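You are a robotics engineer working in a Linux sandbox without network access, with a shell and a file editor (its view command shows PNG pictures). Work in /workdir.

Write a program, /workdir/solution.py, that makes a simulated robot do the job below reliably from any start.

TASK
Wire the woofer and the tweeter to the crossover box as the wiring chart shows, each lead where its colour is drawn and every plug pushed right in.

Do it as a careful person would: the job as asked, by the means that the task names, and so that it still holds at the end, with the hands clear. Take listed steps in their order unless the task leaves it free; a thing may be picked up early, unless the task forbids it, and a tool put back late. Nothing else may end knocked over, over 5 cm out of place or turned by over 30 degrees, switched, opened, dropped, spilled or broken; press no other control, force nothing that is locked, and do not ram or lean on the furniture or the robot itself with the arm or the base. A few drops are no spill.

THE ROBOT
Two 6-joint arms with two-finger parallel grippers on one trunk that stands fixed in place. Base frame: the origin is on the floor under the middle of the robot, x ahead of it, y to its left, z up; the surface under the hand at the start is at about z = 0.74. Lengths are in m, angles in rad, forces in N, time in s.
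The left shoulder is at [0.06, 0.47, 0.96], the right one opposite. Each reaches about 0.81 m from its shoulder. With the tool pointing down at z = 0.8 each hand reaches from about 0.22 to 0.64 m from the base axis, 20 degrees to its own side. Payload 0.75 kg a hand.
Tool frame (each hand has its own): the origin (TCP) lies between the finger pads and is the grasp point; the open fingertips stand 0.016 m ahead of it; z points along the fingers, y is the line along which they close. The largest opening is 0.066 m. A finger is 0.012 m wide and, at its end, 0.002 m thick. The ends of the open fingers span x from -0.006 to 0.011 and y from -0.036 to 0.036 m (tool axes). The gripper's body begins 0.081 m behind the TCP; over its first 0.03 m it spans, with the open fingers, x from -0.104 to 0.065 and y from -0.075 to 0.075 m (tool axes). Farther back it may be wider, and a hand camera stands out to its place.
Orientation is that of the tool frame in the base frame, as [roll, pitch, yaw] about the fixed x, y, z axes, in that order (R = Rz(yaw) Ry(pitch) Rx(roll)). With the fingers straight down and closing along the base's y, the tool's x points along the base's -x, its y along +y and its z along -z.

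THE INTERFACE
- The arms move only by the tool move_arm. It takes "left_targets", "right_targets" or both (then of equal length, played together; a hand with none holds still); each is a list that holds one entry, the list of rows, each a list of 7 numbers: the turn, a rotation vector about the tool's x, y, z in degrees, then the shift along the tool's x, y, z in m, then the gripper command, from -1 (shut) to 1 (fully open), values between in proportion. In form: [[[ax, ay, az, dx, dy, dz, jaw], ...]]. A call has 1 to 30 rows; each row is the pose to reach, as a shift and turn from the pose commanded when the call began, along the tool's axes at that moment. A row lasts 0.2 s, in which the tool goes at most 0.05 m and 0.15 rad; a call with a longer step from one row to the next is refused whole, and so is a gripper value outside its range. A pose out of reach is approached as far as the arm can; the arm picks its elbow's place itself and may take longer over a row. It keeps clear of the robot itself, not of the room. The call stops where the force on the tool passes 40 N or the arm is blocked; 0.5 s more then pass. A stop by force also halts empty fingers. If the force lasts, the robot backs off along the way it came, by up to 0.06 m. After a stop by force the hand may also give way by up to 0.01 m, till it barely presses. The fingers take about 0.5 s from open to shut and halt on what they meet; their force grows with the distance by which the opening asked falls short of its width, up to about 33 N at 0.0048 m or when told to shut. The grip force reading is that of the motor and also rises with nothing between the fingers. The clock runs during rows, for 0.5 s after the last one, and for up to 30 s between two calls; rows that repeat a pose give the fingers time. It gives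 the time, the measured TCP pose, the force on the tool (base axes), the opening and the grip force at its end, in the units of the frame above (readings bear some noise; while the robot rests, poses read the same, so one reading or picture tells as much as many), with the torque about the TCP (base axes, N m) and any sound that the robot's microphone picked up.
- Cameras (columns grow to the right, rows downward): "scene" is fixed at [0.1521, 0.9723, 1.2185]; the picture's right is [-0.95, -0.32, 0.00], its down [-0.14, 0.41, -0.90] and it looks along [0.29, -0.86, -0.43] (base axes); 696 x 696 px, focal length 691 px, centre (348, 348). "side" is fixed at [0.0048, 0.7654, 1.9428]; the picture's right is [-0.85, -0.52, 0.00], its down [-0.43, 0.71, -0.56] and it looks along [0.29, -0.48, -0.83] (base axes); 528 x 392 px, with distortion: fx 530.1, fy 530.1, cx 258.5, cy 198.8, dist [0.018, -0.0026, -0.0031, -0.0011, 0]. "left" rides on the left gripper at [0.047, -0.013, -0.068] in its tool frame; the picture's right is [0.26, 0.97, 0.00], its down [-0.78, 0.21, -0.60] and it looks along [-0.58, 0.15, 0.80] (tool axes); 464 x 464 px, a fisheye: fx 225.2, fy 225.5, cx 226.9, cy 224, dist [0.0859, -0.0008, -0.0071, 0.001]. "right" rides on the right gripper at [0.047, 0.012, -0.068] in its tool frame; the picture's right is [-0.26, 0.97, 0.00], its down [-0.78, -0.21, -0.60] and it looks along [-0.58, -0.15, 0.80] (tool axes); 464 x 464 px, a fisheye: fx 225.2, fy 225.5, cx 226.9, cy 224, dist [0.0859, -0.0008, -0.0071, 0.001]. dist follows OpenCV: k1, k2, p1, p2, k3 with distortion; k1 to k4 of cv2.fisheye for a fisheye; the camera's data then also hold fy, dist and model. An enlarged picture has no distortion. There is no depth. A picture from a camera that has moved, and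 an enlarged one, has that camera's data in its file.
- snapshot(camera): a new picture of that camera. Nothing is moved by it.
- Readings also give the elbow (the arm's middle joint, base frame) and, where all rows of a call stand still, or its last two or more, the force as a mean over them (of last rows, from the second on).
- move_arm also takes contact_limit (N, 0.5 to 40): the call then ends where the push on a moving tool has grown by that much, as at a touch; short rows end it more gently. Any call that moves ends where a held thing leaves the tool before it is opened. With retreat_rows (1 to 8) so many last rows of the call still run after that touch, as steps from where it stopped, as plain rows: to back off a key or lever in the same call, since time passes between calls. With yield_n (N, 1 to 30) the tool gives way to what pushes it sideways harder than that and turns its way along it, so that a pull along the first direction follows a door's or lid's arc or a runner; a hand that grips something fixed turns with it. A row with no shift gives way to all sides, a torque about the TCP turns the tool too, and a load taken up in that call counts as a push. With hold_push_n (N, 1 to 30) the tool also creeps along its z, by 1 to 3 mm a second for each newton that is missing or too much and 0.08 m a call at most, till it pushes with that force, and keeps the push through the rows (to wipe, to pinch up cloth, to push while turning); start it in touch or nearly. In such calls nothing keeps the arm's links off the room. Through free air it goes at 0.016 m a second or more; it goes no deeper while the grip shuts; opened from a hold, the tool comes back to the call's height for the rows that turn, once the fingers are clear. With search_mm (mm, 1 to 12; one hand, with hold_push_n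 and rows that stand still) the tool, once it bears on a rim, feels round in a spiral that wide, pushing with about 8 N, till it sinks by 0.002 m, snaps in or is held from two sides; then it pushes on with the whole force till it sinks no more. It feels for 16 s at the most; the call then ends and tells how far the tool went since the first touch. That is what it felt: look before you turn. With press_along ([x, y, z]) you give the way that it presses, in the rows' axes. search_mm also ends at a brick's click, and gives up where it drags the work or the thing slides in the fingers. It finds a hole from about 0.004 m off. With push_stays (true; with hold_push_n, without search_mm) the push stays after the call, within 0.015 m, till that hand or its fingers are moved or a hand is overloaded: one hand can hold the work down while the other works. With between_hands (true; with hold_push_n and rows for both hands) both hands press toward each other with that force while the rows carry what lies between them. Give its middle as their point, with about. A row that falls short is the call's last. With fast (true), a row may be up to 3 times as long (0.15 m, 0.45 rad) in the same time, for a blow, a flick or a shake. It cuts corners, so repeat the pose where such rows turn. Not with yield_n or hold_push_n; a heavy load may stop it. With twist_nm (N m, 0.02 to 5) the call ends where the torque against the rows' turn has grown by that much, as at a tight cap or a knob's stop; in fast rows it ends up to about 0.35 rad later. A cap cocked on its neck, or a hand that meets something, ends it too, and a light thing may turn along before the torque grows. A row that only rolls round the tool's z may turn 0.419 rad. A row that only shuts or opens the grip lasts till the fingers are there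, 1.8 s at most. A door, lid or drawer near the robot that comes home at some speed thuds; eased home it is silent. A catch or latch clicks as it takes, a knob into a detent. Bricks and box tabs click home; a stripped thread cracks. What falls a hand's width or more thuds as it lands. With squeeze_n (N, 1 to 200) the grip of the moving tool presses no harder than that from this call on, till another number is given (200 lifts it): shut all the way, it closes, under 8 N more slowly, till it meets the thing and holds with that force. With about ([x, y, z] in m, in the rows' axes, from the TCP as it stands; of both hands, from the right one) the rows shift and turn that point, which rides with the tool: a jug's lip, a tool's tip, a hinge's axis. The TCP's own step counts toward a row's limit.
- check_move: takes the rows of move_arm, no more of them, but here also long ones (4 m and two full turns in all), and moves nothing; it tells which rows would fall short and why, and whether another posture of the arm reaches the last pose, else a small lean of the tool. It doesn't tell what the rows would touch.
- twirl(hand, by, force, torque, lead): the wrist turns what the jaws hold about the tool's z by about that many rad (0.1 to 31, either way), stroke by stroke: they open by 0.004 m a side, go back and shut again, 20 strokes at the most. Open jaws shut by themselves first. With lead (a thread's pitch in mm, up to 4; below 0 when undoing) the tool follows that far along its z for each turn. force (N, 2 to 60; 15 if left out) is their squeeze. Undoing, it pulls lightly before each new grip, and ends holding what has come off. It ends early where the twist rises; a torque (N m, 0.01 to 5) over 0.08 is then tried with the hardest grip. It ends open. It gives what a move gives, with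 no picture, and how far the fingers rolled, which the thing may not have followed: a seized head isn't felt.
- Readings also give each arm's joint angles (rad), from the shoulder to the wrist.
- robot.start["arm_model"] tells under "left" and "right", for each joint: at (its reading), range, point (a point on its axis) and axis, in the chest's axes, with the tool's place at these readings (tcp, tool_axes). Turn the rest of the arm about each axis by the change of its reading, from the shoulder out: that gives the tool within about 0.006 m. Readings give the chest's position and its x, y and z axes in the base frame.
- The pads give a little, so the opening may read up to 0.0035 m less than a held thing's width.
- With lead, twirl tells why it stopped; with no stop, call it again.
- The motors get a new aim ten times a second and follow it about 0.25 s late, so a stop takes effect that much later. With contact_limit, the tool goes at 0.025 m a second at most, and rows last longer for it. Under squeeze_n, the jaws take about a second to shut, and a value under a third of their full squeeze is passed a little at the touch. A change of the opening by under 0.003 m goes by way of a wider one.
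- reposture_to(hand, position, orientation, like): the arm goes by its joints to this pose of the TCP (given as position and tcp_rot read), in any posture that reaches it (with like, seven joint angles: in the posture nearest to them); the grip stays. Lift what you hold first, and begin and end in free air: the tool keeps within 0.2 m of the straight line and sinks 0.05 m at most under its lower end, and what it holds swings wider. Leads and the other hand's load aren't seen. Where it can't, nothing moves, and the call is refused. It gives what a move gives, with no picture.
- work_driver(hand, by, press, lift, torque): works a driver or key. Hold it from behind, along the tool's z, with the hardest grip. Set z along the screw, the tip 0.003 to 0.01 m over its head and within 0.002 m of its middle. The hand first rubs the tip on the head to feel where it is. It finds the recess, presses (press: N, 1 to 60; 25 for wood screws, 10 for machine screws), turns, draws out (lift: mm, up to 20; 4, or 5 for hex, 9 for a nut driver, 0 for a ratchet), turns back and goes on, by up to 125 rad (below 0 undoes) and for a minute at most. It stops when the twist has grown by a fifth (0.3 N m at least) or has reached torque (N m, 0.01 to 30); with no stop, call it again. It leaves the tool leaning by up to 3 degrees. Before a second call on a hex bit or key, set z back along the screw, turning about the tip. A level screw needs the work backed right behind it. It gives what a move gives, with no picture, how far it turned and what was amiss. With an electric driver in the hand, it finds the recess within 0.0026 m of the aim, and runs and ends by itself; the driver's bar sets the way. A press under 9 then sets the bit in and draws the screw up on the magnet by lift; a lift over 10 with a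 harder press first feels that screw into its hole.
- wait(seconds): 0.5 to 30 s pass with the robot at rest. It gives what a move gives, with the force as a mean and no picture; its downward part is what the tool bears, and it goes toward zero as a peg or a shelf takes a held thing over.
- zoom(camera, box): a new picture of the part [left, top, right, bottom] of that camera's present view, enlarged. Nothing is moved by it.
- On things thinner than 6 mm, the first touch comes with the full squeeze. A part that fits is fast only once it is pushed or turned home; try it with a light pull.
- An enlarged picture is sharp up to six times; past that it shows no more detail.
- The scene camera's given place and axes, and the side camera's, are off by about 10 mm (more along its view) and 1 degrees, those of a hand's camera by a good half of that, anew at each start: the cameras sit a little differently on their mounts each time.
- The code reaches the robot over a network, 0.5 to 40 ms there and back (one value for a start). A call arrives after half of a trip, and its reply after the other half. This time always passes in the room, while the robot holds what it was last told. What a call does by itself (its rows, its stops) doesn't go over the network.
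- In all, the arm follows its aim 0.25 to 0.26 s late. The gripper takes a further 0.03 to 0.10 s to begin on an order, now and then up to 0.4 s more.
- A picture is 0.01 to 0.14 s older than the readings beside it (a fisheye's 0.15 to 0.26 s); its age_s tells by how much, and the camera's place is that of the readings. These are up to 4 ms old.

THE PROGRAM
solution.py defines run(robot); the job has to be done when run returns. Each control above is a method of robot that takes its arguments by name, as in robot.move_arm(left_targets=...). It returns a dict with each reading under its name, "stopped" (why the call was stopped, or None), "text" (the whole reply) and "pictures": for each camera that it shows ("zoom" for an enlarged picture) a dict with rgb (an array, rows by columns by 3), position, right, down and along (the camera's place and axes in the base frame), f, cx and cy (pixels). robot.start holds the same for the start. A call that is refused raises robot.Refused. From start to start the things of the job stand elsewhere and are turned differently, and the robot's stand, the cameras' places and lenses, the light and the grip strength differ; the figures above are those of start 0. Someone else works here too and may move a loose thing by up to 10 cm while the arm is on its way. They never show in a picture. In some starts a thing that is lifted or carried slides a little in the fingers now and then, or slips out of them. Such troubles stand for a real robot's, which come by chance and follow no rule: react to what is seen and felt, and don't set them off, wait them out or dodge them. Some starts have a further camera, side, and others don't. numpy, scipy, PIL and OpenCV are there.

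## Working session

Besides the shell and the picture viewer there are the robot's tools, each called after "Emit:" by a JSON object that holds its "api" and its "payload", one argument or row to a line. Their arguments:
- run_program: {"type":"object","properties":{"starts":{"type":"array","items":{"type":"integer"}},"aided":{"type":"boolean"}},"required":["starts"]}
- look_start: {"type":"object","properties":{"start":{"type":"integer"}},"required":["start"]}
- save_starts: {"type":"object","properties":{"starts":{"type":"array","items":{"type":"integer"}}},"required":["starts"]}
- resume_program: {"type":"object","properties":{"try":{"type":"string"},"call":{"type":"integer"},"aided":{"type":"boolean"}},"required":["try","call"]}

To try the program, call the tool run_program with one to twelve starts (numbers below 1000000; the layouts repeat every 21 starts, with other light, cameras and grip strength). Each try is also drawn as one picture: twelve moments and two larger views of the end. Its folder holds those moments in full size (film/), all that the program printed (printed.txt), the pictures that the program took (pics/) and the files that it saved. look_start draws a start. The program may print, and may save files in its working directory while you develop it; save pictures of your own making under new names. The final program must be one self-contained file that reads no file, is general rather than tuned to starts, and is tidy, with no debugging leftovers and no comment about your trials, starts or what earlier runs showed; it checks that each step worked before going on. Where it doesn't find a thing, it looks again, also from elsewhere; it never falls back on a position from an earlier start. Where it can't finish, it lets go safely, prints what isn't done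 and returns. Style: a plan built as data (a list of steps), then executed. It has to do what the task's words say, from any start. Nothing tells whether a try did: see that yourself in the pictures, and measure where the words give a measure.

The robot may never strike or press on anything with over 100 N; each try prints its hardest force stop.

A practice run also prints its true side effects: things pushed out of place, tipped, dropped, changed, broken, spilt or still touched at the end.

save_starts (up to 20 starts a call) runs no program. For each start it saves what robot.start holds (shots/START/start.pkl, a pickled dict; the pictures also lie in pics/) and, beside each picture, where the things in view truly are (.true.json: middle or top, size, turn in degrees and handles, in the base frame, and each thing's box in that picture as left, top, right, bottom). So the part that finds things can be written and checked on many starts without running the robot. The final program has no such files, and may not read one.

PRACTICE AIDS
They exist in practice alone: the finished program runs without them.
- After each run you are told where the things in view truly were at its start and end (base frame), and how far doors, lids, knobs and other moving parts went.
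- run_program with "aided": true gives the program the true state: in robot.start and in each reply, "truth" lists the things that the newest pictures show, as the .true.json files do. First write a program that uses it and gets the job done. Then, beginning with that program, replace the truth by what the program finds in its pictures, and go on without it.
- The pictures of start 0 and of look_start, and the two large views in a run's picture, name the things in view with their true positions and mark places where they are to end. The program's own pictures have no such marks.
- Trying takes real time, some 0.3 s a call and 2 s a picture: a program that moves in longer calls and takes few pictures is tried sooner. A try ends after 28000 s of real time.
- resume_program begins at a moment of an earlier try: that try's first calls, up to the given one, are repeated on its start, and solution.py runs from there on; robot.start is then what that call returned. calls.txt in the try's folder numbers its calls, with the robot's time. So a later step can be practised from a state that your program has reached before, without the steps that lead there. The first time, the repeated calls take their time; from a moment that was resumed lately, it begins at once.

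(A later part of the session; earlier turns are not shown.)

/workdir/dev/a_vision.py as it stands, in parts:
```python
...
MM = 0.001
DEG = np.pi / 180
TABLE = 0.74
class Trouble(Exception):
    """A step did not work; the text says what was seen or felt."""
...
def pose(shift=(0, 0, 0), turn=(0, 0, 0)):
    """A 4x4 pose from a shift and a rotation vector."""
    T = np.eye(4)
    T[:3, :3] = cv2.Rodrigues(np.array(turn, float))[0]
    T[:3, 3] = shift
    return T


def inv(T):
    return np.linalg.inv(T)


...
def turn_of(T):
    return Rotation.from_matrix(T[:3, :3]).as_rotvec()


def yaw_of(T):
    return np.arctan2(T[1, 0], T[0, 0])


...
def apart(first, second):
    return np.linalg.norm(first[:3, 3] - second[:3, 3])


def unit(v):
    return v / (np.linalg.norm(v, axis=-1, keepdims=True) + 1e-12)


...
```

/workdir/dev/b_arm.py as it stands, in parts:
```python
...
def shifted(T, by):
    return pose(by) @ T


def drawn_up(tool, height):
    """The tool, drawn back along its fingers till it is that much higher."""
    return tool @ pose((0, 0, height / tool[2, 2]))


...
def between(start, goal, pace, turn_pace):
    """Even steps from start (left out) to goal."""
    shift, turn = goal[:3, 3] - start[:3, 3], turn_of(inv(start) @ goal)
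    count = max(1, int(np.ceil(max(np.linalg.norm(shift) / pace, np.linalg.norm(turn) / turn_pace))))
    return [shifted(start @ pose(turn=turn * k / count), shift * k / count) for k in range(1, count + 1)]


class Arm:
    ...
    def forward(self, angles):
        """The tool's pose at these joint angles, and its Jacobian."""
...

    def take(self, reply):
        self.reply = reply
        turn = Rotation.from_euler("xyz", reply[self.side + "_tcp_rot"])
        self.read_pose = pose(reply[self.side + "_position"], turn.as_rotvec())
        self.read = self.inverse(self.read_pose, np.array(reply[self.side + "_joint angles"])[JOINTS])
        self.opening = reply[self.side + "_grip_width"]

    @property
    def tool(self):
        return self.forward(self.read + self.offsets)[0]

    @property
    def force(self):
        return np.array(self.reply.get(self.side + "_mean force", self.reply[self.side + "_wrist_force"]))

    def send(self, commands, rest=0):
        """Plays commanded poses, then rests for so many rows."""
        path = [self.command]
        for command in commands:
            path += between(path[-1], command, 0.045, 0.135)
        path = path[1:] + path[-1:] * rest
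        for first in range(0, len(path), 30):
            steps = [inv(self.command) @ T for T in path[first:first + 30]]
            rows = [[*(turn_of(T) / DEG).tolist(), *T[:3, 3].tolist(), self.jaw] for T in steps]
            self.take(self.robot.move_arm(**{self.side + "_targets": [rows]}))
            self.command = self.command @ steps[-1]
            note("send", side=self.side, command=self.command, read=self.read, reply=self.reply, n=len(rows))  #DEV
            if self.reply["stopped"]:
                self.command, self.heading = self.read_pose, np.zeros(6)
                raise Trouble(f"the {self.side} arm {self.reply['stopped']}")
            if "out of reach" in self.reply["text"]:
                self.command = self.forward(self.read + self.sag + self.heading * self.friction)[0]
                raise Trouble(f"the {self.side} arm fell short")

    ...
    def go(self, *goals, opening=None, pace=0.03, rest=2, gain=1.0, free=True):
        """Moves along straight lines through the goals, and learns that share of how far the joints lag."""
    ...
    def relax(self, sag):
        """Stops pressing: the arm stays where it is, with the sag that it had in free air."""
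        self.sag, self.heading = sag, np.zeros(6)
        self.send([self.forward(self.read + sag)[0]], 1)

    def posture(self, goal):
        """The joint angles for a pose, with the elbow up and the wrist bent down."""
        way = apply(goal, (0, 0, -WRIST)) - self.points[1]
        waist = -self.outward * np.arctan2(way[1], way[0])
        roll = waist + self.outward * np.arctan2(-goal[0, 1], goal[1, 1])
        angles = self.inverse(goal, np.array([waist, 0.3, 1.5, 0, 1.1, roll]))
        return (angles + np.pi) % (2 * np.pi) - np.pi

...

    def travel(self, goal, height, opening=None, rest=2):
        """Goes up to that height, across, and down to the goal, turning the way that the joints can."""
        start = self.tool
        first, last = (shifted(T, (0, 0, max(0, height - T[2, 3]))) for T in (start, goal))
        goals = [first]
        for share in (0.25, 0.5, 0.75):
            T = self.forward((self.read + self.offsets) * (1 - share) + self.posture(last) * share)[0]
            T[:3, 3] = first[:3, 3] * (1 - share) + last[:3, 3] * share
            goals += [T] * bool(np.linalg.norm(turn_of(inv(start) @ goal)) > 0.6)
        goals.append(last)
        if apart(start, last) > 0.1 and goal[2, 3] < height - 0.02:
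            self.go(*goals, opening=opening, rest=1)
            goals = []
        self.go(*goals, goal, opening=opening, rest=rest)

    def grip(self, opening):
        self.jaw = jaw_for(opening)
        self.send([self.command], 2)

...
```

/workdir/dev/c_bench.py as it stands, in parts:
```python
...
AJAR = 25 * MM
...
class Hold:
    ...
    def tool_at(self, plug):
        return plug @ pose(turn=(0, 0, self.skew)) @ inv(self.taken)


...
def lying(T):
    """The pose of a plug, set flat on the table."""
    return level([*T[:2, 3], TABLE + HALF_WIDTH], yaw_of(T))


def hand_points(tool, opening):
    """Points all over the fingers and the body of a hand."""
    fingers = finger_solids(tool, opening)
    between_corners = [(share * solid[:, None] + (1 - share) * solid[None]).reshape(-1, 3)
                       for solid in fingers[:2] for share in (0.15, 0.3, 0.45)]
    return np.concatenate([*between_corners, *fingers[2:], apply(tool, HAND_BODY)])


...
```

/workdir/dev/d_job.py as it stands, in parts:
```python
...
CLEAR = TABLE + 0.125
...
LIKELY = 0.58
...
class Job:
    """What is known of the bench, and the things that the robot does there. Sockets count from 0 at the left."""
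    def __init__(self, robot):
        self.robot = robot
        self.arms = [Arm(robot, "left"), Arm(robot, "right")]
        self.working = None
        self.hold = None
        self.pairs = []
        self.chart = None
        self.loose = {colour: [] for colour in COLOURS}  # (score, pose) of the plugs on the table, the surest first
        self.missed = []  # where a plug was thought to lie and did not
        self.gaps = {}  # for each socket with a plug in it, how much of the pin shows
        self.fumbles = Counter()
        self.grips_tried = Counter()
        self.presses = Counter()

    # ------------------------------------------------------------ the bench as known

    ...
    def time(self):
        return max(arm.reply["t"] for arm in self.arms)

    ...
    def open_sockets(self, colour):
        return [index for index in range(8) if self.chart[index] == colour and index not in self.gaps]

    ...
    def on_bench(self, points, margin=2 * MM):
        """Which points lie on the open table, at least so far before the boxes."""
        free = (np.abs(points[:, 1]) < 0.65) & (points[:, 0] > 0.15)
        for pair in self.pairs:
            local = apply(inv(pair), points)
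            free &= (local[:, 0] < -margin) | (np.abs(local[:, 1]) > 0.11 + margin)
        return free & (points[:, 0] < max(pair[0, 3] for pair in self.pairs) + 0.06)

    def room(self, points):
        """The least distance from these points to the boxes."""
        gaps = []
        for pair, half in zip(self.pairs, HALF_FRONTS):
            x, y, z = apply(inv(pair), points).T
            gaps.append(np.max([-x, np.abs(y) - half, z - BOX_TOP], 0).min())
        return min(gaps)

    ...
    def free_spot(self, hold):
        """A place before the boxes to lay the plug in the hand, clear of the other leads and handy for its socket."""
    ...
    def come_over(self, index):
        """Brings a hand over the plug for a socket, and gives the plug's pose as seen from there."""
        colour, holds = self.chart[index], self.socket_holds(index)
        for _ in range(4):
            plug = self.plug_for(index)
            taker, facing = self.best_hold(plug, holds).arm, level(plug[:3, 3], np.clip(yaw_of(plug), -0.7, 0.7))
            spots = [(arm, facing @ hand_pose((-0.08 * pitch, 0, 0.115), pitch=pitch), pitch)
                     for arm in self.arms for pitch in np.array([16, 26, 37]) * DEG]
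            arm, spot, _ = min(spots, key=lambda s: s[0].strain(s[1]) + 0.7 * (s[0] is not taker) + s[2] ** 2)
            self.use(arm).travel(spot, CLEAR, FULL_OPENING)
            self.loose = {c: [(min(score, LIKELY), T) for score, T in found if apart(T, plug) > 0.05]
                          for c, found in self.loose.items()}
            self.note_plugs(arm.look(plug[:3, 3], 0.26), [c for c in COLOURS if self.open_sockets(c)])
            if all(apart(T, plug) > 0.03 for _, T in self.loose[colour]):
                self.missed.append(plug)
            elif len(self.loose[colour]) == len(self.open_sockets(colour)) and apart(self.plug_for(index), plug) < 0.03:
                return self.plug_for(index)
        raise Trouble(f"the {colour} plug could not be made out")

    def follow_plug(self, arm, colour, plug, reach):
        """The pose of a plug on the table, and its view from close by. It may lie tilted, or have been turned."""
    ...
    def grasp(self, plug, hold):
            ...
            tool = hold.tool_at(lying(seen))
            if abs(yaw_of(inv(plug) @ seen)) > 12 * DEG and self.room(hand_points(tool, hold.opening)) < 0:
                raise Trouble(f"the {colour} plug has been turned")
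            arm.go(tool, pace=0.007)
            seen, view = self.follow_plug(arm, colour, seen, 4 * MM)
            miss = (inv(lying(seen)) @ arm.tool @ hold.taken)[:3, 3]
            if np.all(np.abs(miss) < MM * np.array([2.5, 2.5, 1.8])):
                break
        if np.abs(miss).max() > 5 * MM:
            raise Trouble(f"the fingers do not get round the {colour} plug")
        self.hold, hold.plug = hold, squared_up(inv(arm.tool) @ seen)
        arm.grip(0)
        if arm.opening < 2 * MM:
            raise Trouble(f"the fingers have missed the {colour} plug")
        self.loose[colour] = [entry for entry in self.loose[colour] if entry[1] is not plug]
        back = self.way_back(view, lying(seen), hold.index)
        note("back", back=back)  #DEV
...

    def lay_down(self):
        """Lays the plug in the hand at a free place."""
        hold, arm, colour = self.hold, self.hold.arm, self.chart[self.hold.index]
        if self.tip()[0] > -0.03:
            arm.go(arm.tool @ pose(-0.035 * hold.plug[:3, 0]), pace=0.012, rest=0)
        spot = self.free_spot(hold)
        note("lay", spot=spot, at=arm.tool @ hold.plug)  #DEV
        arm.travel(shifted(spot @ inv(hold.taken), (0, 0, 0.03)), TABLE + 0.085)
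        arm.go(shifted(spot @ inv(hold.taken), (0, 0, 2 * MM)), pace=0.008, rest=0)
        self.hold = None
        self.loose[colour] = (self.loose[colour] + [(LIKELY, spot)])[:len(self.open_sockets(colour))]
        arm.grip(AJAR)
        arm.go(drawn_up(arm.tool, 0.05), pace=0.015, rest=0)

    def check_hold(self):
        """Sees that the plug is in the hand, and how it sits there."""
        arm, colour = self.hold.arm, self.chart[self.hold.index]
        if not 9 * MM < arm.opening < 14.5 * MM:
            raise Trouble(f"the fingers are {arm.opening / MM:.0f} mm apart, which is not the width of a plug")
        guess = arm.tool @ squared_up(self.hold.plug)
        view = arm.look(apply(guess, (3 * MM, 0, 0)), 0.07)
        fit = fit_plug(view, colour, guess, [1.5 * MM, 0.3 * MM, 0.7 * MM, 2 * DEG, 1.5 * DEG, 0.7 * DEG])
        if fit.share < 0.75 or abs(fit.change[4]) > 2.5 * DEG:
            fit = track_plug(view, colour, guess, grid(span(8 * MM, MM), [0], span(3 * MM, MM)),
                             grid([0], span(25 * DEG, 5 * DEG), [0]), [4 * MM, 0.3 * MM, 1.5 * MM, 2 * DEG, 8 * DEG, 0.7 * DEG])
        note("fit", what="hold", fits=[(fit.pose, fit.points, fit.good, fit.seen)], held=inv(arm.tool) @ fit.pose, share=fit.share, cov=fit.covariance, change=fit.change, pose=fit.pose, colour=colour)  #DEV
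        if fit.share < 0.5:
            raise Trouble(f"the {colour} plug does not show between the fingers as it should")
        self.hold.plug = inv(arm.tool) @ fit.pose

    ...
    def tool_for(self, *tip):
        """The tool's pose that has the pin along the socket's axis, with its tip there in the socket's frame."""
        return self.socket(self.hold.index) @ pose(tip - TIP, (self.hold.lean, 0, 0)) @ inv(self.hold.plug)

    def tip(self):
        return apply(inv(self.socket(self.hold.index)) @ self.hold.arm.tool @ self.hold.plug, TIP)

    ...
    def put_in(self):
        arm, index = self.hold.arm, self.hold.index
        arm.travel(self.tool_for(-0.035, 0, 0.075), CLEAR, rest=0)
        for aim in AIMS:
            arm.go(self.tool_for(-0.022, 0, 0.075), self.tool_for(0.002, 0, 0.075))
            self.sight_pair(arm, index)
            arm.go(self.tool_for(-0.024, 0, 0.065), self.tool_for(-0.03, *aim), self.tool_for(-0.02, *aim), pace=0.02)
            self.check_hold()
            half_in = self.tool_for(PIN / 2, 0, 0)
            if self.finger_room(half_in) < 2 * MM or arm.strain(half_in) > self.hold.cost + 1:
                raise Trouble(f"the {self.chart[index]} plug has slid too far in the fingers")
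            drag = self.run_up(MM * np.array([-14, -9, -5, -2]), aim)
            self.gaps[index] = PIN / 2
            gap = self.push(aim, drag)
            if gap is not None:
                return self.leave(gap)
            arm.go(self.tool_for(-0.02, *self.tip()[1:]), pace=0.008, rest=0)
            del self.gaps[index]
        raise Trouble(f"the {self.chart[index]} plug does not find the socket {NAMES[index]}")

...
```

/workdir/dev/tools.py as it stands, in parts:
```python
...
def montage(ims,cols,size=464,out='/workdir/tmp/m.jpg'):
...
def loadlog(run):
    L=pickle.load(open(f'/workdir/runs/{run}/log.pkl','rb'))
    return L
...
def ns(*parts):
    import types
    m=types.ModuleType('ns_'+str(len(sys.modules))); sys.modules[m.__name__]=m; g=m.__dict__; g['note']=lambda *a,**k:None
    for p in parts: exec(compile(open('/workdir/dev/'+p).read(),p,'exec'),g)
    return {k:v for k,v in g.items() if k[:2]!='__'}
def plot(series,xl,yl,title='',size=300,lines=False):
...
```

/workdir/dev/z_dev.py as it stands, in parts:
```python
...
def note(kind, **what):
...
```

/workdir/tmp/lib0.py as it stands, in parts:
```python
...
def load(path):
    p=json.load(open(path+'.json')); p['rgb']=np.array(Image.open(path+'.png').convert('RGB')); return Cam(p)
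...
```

View /workdir/tmp/m.jpg

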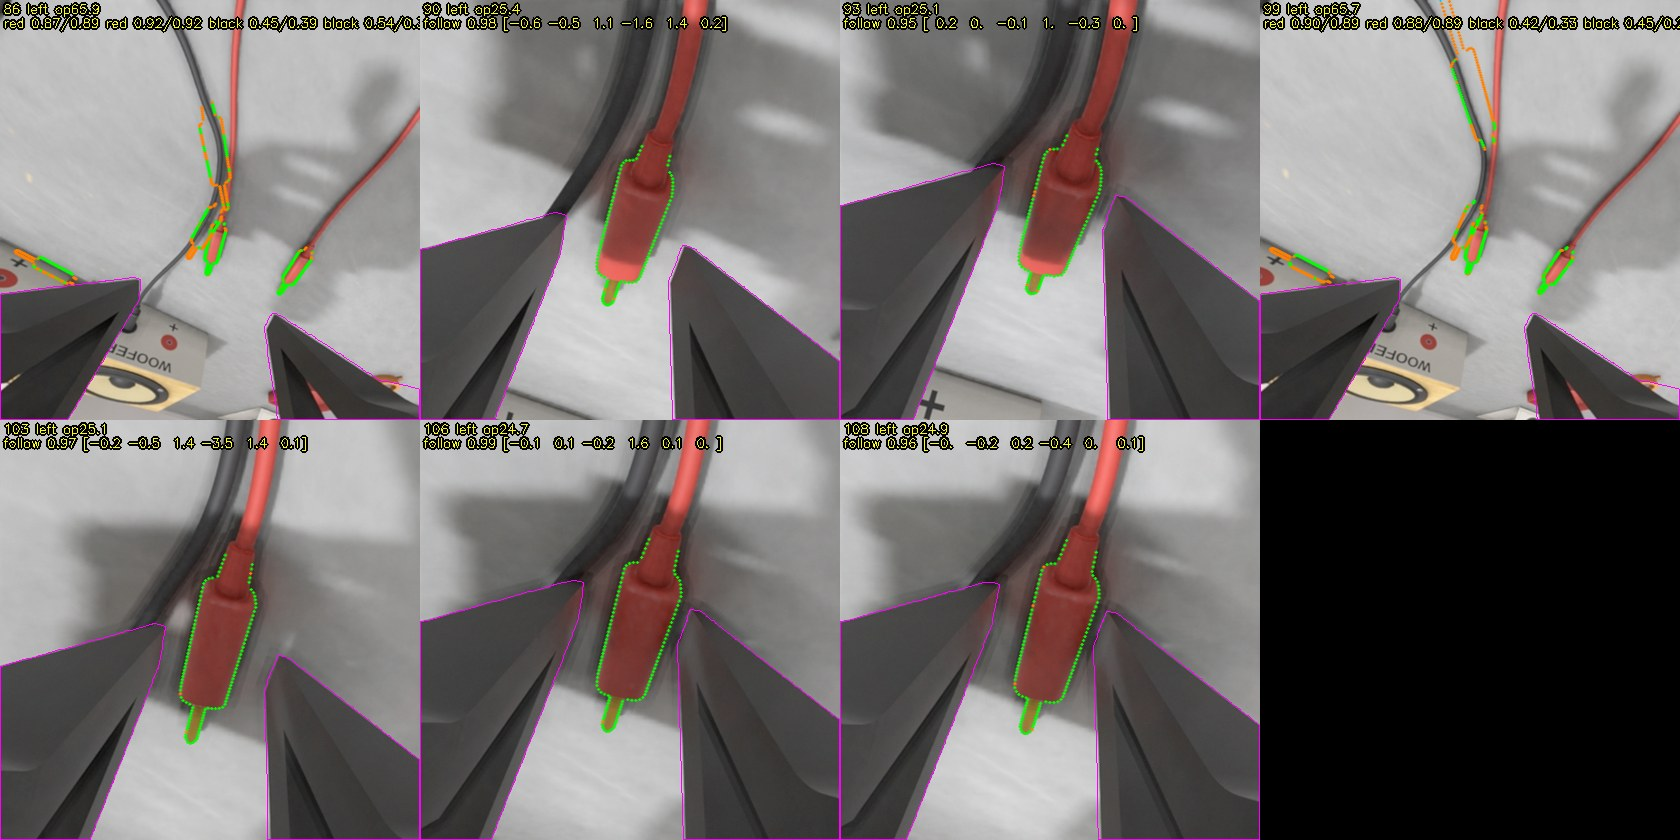

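```bash
cd /workdir/dev; cat > t36.py <<'E'
"""grasps: last descent, force, and all troubles"""
from tools import *
from collections import Counter
Z=[]; T=Counter(); n=0
for run in sorted(glob.glob('/workdir/runs/'+sys.argv[1]+'_*')):
    name=os.path.basename(run); L=loadlog(name); prev=None; n+=1; k=0
    for e in L:
        if e['kind']=='hold': k=0
        if e['kind']=='fit' and e['what']=='follow': k+=1; seen=e['pose']
        if e['kind']=='go': go=e
        if e['kind']=='trouble':
            t=e['text'].split(': ',1)[1]
            for c in('red','black','yellow','blue','left','right'): t=t.replace(c+' ','')
            T[t[:60]]+=1
        if e['kind']=='send':
            s=e['side']; r=e['reply']
            if prev is not None and prev['side']==s and prev['reply'][s+'_grip_width']>0.015 and r[s+'_grip_width']<0.0145 and r[s+'_position'][2]<0.77:
                Z.append((prev['reply'][s+'_wrist_force'][2],r[s+'_wrist_force'][2],bool(r['stopped']),(go['tool'][2,3]-go['goal'][2,3])*1000,k-1,(seen[2,3]-0.746)*1000))
            prev=e
Z=np.array(Z); print(n,'runs',len(Z),'grasps')
for j,w in enumerate(['Fz before','Fz after','stop','z miss','looks','plug z']): print(w,np.percentile(Z[:,j],[0,10,25,50,75,90,95,100]).round(1))
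print(Z[Z[:,2]>0].round(1))
for t,c in T.most_common(): print(c,t)
montage([plot([(Z[:,3]+Z[:,5],Z[:,0])],(-3,6),(-5,20),'Fz vs z miss+plug z'),plot([(Z[:,3],Z[:,0])],(-3,6),(-5,20),'Fz vs z miss'),plot([(Z[:,0],Z[:,1])],(-5,20),(-10,30),'after vs before')],3,300)
E
python3 t36.py '0[12][078]'
```

```text
37 runs 300 grasps
Fz before [-2.5  1.4  1.8  2.4  4.   6.5  9.6 14.9]
Fz after [-0.8  1.   1.5  2.2  4.   6.7  9.5 15.3]
stop [0. 0. 0. 0. 0. 0. 0. 1.]
z miss [-2.1 -0.7 -0.3  0.1  0.5  1.   1.3  4.6]
looks [1. 1. 1. 1. 1. 1. 2. 4.]
plug z [-2.6 -1.  -0.2  0.5  1.   1.4  1.8  3.9]
[[10.   1.   1.   0.6  1.   1.6]
 [ 8.1  3.   1.   0.7  1.   1.8]]
16 no hand can take the plug as it lies
4 the hand bears on something
2 the arm stopped in row 1 (hand): the force on the tool passe
2 the socket woofer + is not in sight
1 the arm stopped in row 3 (hand): the force on the tool passe
1 the fingers do not get round the plug
1 the plug is not where it lay
1 the plug is not in the socket HIGH -
1 the hand is held down
1 the arm stopped in row 3 (hand): the arm was blocked; the co
```

View /workdir/tmp/m.jpg

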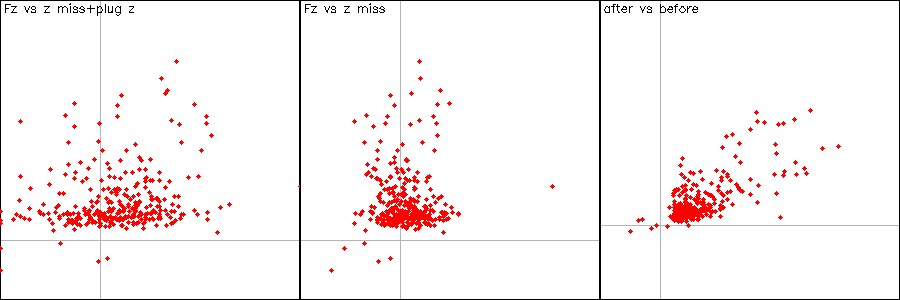

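```bash
cd /workdir/dev; cat > t37.py <<'E'
"""forces at the ends of carrying moves"""
from tools import *
from types import SimpleNamespace as S
g=ns('a_vision.py','b_arm.py','c_bench.py','d_job.py'); globals().update(g)
R=[]
for run in sorted(glob.glob('/workdir/runs/'+sys.argv[1]+'_*')):
    name=os.path.basename(run); L=loadlog(name)
    for i,e in enumerate(L):
        if e['kind']=='send': s=e
        if e['kind']=='go':
            r=s['reply']; side=s['side']; F=np.array(r.get(side+'_mean force',r[side+'_wrist_force']))
            if 0.009<r[side+'_grip_width']<0.0145 and e['tool'][2,3]>0.80:
                T=e['tool']; o=1 if side=='left' else -1; rad=unit(T[:2,3]-[0.06,0.47*o]); tan=np.array([-rad[1],rad[0]])
                R.append((name,e['call'],F[:2]@rad,F[:2]@tan,F[2],np.linalg.norm(T[:3,3]-e['goal'][:3,3])*1000,e['sag'][0]*1000,np.linalg.norm(F-[0,0,0])))
A=np.array([r[2:] for r in R]); print(len(A))
for j,w in enumerate(['radial','tangential','z','off','waist sag','norm']): print(w,np.percentile(A[:,j],[0,0.3,1,5,50,95,99,99.7,100]).round(1))
for r in R:
    if r[7]>11 or abs(r[3])>5 or r[4]<-6: print(r[0],r[1],np.round(r[2:],1))
E
python3 t37.py '0[12][078]' | head -60
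```

```text
801
radial [-16.5 -11.2  -8.9  -7.7  -4.7   6.6   8.5   9.3  12.8]
tangential [-3.6 -1.4 -1.4 -0.9  0.1  1.3  3.5  6.9 13.8]
z [-12.7  -3.9  -3.7  -3.4  -0.4   0.8   1.5   2.    2.3]
off [ 0.3  0.3  0.4  0.7  2.5  7.4 10.4 16.  36.9]
waist sag [-21.4 -15.2  -9.5  -4.2   0.1   4.1   8.3  10.9  35.6]
norm [ 0.9  1.2  2.   3.3  5.7  8.  10.5 12.1 25. ]
017_start43 188 [-9.2  5.1 -1.4  8.4 10.2 10.5]
017_start43 189 [-11.    3.   -1.6   1.3  11.2  11.5]
018_start49 277 [ 9.9  3.4 -4.   8.8 -9.5 11.2]
018_start55 389 [ 12.8   8.4  -3.3  14.7 -16.5  15.7]
018_start55 390 [  0.8   8.2  -2.2   2.  -21.4   8.5]
018_start64 185 [-10.2   4.7  -2.    9.6  10.5  11.4]
018_start64 186 [-11.3   3.4  -1.8   2.6  11.2  12. ]
020_start104 174 [-16.5  13.8 -12.7  32.4  35.6  25. ]
020_start106 187 [-9.9  5.1 -2.1  8.5  8.7 11.3]
020_start106 188 [-11.5   3.6  -2.2   0.9  10.1  12.2]
```

```bash
cd /workdir/dev; cat > t38.py <<'E'
"""the friction's share of the force reading"""
from tools import *
from types import SimpleNamespace as S
g=ns('a_vision.py','b_arm.py','c_bench.py','d_job.py'); globals().update(g)
pics=pickle.load(open('/workdir/shots/0/start.pkl','rb'))['pictures']
ALL=[]
for run in sorted(glob.glob('/workdir/runs/'+sys.argv[1]+'_*')):
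    name=os.path.basename(run); L=loadlog(name)
    st=dict(L[0]['start']); st['pictures']=pics; job=Job(S(start=st)); arms={a.side:a for a in job.arms}
    D={'left':[],'right':[]}
    for i,e in enumerate(L):
        if e['kind']=='send': s=e
        if e['kind']=='go' and e['tool'][2,3]>0.80:
            r=s['reply']; side=s['side']; F=np.array(r.get(side+'_mean force',r[side+'_wrist_force']))
            J=arms[side].forward(e['read'])[1]; D[side].append((F,np.linalg.inv(J).T[:3]*e['heading'],np.linalg.pinv(J[:3]).T*e['heading'],e['friction']))
    for side in D:
        F=np.concatenate([d[0] for d in D[side]]); out=''
        for k in (1,2):
            A=np.concatenate([d[k] for d in D[side]]); c=least_squares(lambda c:A@c-F,np.zeros(6),loss='soft_l1').x; res=np.linalg.norm((A@c-F).reshape(-1,3),axis=1)
            out+=f" {c.round(2)} {np.percentile(res,[50,90,99]).round(1)}"
        print(name[4:],side[0],out,(D[side][-1][3][:3]*1000).round(1))
E
python3 t38.py 020 | head -14
```

```text
start100 l  [-0.08 -0.86 -0.53  0.16 -0.07 -0.01] [1.  3.  6.4] [ -0.23  -0.72  -1.53  -0.55  -0.4  616.98] [1.9 4.3 6.7] [ 2.5 16.   5.6]
start100 r  [-0.08 -0.8  -0.51  0.01 -0.03  0.03] [1.1 2.8 5.9] [ -0.11  -0.63  -1.29  -0.39  -0.19 879.48] [1.5 5.1 6.9] [ 2.7 16.   6.5]
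start101 l  [-0.07 -0.77 -0.58 -0.12 -0.01  0.04] [ 1.   3.1 11. ] [  -0.1    -0.54   -1.53   -0.36   -0.11 1651.2 ] [ 1.6  4.5 10.6] [ 3.2 15.9  9.1]
start101 r  [-0.08 -0.9  -0.54  0.08 -0.06  0.01] [0.9 3.5 5.9] [ -0.12  -0.71  -1.71  -0.52  -0.35 605.48] [1.9 3.6 7. ] [ 2.5 16.   7. ]
start102 l  [-0.1  -0.69 -0.53 -0.04 -0.01  0.04] [0.9 3.2 9.9] [ -0.18  -0.63  -1.27  -0.28  -0.32 225.53] [1.4 3.6 9.4] [ 3. 16.  6.]
start102 r  [-0.12 -0.94 -0.55  0.19  0.03  0.02] [1.3 4.4 7.8] [ -0.21  -0.73  -1.55  -0.17  -0.49 895.78] [1.8 7.  8.8] [ 2.5 16.8  8.6]
start103 l  [-0.07 -0.82 -0.61  0.08 -0.03  0.  ] [0.9 2.8 9.6] [  -0.04   -0.53   -1.73   -0.5    -0.2  3445.96] [1.7 3.8 9.3] [ 2.3 17.   7.7]
start103 r  [-0.13 -0.81 -0.6  -0.04 -0.05  0.06] [1.1 3.9 8.5] [ -0.15  -0.64  -1.73  -0.07  -0.12 753.15] [ 2.   5.  10.3] [ 2.4 16.   6.5]
start104 l  [-0.07 -0.88 -0.57  0.12 -0.06  0.01] [ 1.   2.8 15.3] [ -0.08  -0.55  -1.61  -0.63  -0.44 994.29] [ 1.5  5.9 15.1] [ 2.1 19.5  7.4]
start104 r  [-0.08 -0.76 -0.49  0.06 -0.13  0.03] [1.  2.7 6.6] [ -0.1   -0.7   -1.23  -0.45  -0.13 992.84] [1.8 3.2 7.2] [ 2.5 16.   6.1]
start105 l  [-0.05 -0.71 -0.57  0.03 -0.06 -0.01] [1.  1.8 6.9] [  -0.1    -0.52   -1.38   -0.51   -0.16 1329.8 ] [1.8 3.4 7.4] [ 2.4 16.   6.7]
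start105 r  [-0.04 -0.66 -0.62  0.1  -0.14 -0.  ] [ 1.   4.3 10.5] [ -0.17  -0.55  -1.63  -0.41  -0.13 418.56] [ 1.8  3.6 10.1] [ 2.5 16.   6.5]
start106 l  [-0.06 -0.78 -0.63  0.1  -0.11 -0.  ] [1.1 4.3 7.9] [  -0.09   -0.43   -1.49   -0.61   -0.22 1007.53] [1.7 4.8 9.2] [ 2.7 16.   7.1]
start106 r  [-0.11 -0.74 -0.57  0.02 -0.05  0.03] [1.  3.1 6.4] [ -0.17  -0.44  -1.47  -0.36  -0.08 738.74] [1.5 4.6 8.1] [ 2.4 16.   7.5]
```

```bash
cd /workdir/dev; mkdir -p old/020; cp a_vision.py b_arm.py c_bench.py d_job.py old/020/
python3 - <<'E'
s=open('b_arm.py').read()
s=s.replace('''    def send(self, commands, rest=0):''','''    @property
    def tug(self):
        """How hard something pulls at the tool, beyond what the joints' friction shows along the arm."""
        along = unit(self.read_pose[:3, 3] - self.points[1])
        return np.linalg.norm(self.force - np.clip(self.force @ along, -8, 8) * along)

    def send(self, commands, rest=0):''')
old=s[s.index("    def travel(self"):s.index("    def grip(self")]
new='''    def route(self, goal, height):
        """The poses that lead up to that height and across to above the goal, turning the way that the joints can."""
        start = self.tool
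        first, last = (shifted(T, (0, 0, max(0, height - T[2, 3]))) for T in (start, goal))
        goals = [first]
        if np.linalg.norm(turn_of(inv(start) @ goal)) > 0.6:
            for share in (0.25, 0.5, 0.75):
                goals.append(self.forward((self.read + self.offsets) * (1 - share) + self.posture(last) * share)[0])
                goals[-1][:3, 3] = first[:3, 3] * (1 - share) + last[:3, 3] * share
        return goals + [last]

    def travel(self, goal, height, opening=None, rest=2):
        """Goes up to that height, across, and down to the goal."""
        goals = self.route(goal, height)
        if apart(self.tool, goals[-1]) > 0.1 and goal[2, 3] < height - 0.02:
            self.go(*goals, opening=opening, rest=1)
            goals = []
        self.go(*goals, goal, opening=opening, rest=rest)

'''
s=s.replace(old,new)
open('b_arm.py','w').write(s)

s=open('d_job.py').read()
s=s.replace('''        self.presses = Counter()
''','''        self.presses = Counter()
        self.snags = Counter()
''')
old=s[s.index("        for _ in range(4):\n            tool = hold.tool_at(lying(seen))"):s.index("        if np.abs(miss).max() > 5 * MM:")]
new='''        for _ in range(4):
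            tool, sag = hold.tool_at(lying(seen)), arm.sag
            if abs(yaw_of(inv(plug) @ seen)) > 12 * DEG and self.room(hand_points(tool, hold.opening)) < 0:
                raise Trouble(f"the {colour} plug has been turned")
            arm.go(tool, pace=0.007, free=False)
            landed = arm.force[2] > 6
            if landed:
                arm.relax(sag)
            seen, view = self.follow_plug(arm, colour, seen, 4 * MM)
            miss = (inv(lying(seen)) @ arm.tool @ hold.taken)[:3, 3]
            if np.all(np.abs(miss) < MM * np.array([2.5, 2.5, 3.5 if landed else 1.8])):
                break
'''
s=s.replace(old,new)
old=s[s.index("    def lay_down(self):"):s.index("    def check_hold(self):")]
new='''    def put_down(self, spot):
        arm, colour = self.hold.arm, self.chart[self.hold.index]
        tool = spot @ inv(self.hold.taken)
        arm.go(shifted(tool, (0, 0, 0.03)), rest=1)
        arm.go(shifted(tool, (0, 0, 2 * MM)), pace=0.008, rest=0)
        self.hold = None
        self.loose[colour] = (self.loose[colour] + [(LIKELY, spot)])[:len(self.open_sockets(colour))]
        arm.grip(AJAR)
        arm.go(drawn_up(arm.tool, 0.05), pace=0.015, rest=0)

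    def carry(self, goal, height):
        """Carries the plug in the hand a little at a time. If a lead pulls at it, goes back and puts it down."""
        hold, arm, path = self.hold, self.hold.arm, [self.hold.arm.tool]
        for corner in arm.route(goal, height):
            path += between(path[-1], corner, 0.04, 0.5)
        for count, tool in enumerate(path[1:]):
            arm.go(tool, rest=0, free=False)
            note("tug", tug=arm.tug, force=arm.force)  #DEV
            if arm.tug > 8 + 4 * self.snags[hold.index]:
                self.snags[hold.index] += 1
                spots = [lying(T @ hold.taken) for T in path[:max(count, 1)]]
                spots = spots[:1] + [spot for spot in spots if self.on_bench(spot[None, :3, 3], 0.06)]
                arm.go(path[len(spots) - 1], free=False)
                self.put_down(spots[-1])
                raise Trouble(f"a lead pulls at the {self.chart[hold.index]} plug")

    def lay_down(self):
        """Lays the plug in the hand at a free place."""
        hold, arm = self.hold, self.hold.arm
        if self.tip()[0] > -0.03:
            arm.go(arm.tool @ pose(-0.035 * hold.plug[:3, 0]), pace=0.012, rest=0)
        spot = self.free_spot(hold)
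        note("lay", spot=spot, at=arm.tool @ hold.plug)  #DEV
        self.carry(spot @ inv(hold.taken), TABLE + 0.085)
        self.put_down(spot)

'''
s=s.replace(old,new)
s=s.replace("        arm.travel(self.tool_for(-0.035, 0, 0.075), CLEAR, rest=0)\n","        self.carry(self.tool_for(-0.035, 0, 0.075), CLEAR)\n")
open('d_job.py','w').write(s)
E
grep -n "def carry" -A18 d_job.py
```

```text
417:    def carry(self, goal, height):
418-        """Carries the plug in the hand a little at a time. If a lead pulls at it, goes back and puts it down."""
419-        hold, arm, path = self.hold, self.hold.arm, [self.hold.arm.tool]
420-        for corner in arm.route(goal, height):
421-            path += between(path[-1], corner, 0.04, 0.5)
422-        for count, tool in enumerate(path[1:]):
423-            arm.go(tool, rest=0, free=False)
424-            note("tug", tug=arm.tug, force=arm.force)  #DEV
425-            if arm.tug > 8 + 4 * self.snags[hold.index]:
426-                self.snags[hold.index] += 1
427-                spots = [lying(T @ hold.taken) for T in path[:max(count, 1)]]
428-                spots = spots[:1] + [spot for spot in spots if self.on_bench(spot[None, :3, 3], 0.06)]
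429-                arm.go(path[len(spots) - 1], free=False)
430-                self.put_down(spots[-1])
431-                raise Trouble(f"a lead pulls at the {self.chart[hold.index]} plug")
432-
433-    def lay_down(self):
434-        """Lays the plug in the hand at a free place."""
435-        hold, arm = self.hold, self.hold.arm
```

```bash
cd /workdir/dev; wc -l *.py build.sh | tail -60; cat build.sh
```

```text
   522 a_vision.py
   216 b_arm.py
   155 c_bench.py
   645 d_job.py
     9 gr.py
    36 lay.py
    36 mkstate.py
    15 s_state.py
    28 show.py
    20 t1.py
    36 t10.py
    14 t11.py
    17 t12.py
    10 t13.py
    19 t14.py
    22 t15.py
    28 t16.py
    15 t17.py
    11 t18.py
    27 t19.py
    15 t2.py
    25 t20.py
    23 t21.py
    12 t22.py
    16 t23.py
    23 t24.py
    24 t25.py
    22 t26.py
    14 t27.py
    13 t28.py
    42 t29.py
    28 t3.py
    26 t30.py
    16 t31.py
    28 t32.py
    21 t33.py
    26 t34.py
    27 t35.py
    24 t36.py
    18 t37.py
    21 t38.py
    24 t4.py
    26 t5.py
    23 t6.py
    27 t7.py
    15 t8.py
    20 t9.py
    33 tl.py
    50 tools.py
    15 tr.py
    31 x_exp1.py
    51 x_exp2.py
    40 x_exp3.py
    77 x_exp4.py
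    51 z_dev.py
     2 build.sh
  2830 total
#!/bin/bash
cd /workdir/dev; cat "$@" z_dev.py > ../solution.py; python3 -c "import ast;ast.parse(open('../solution.py').read())"
```

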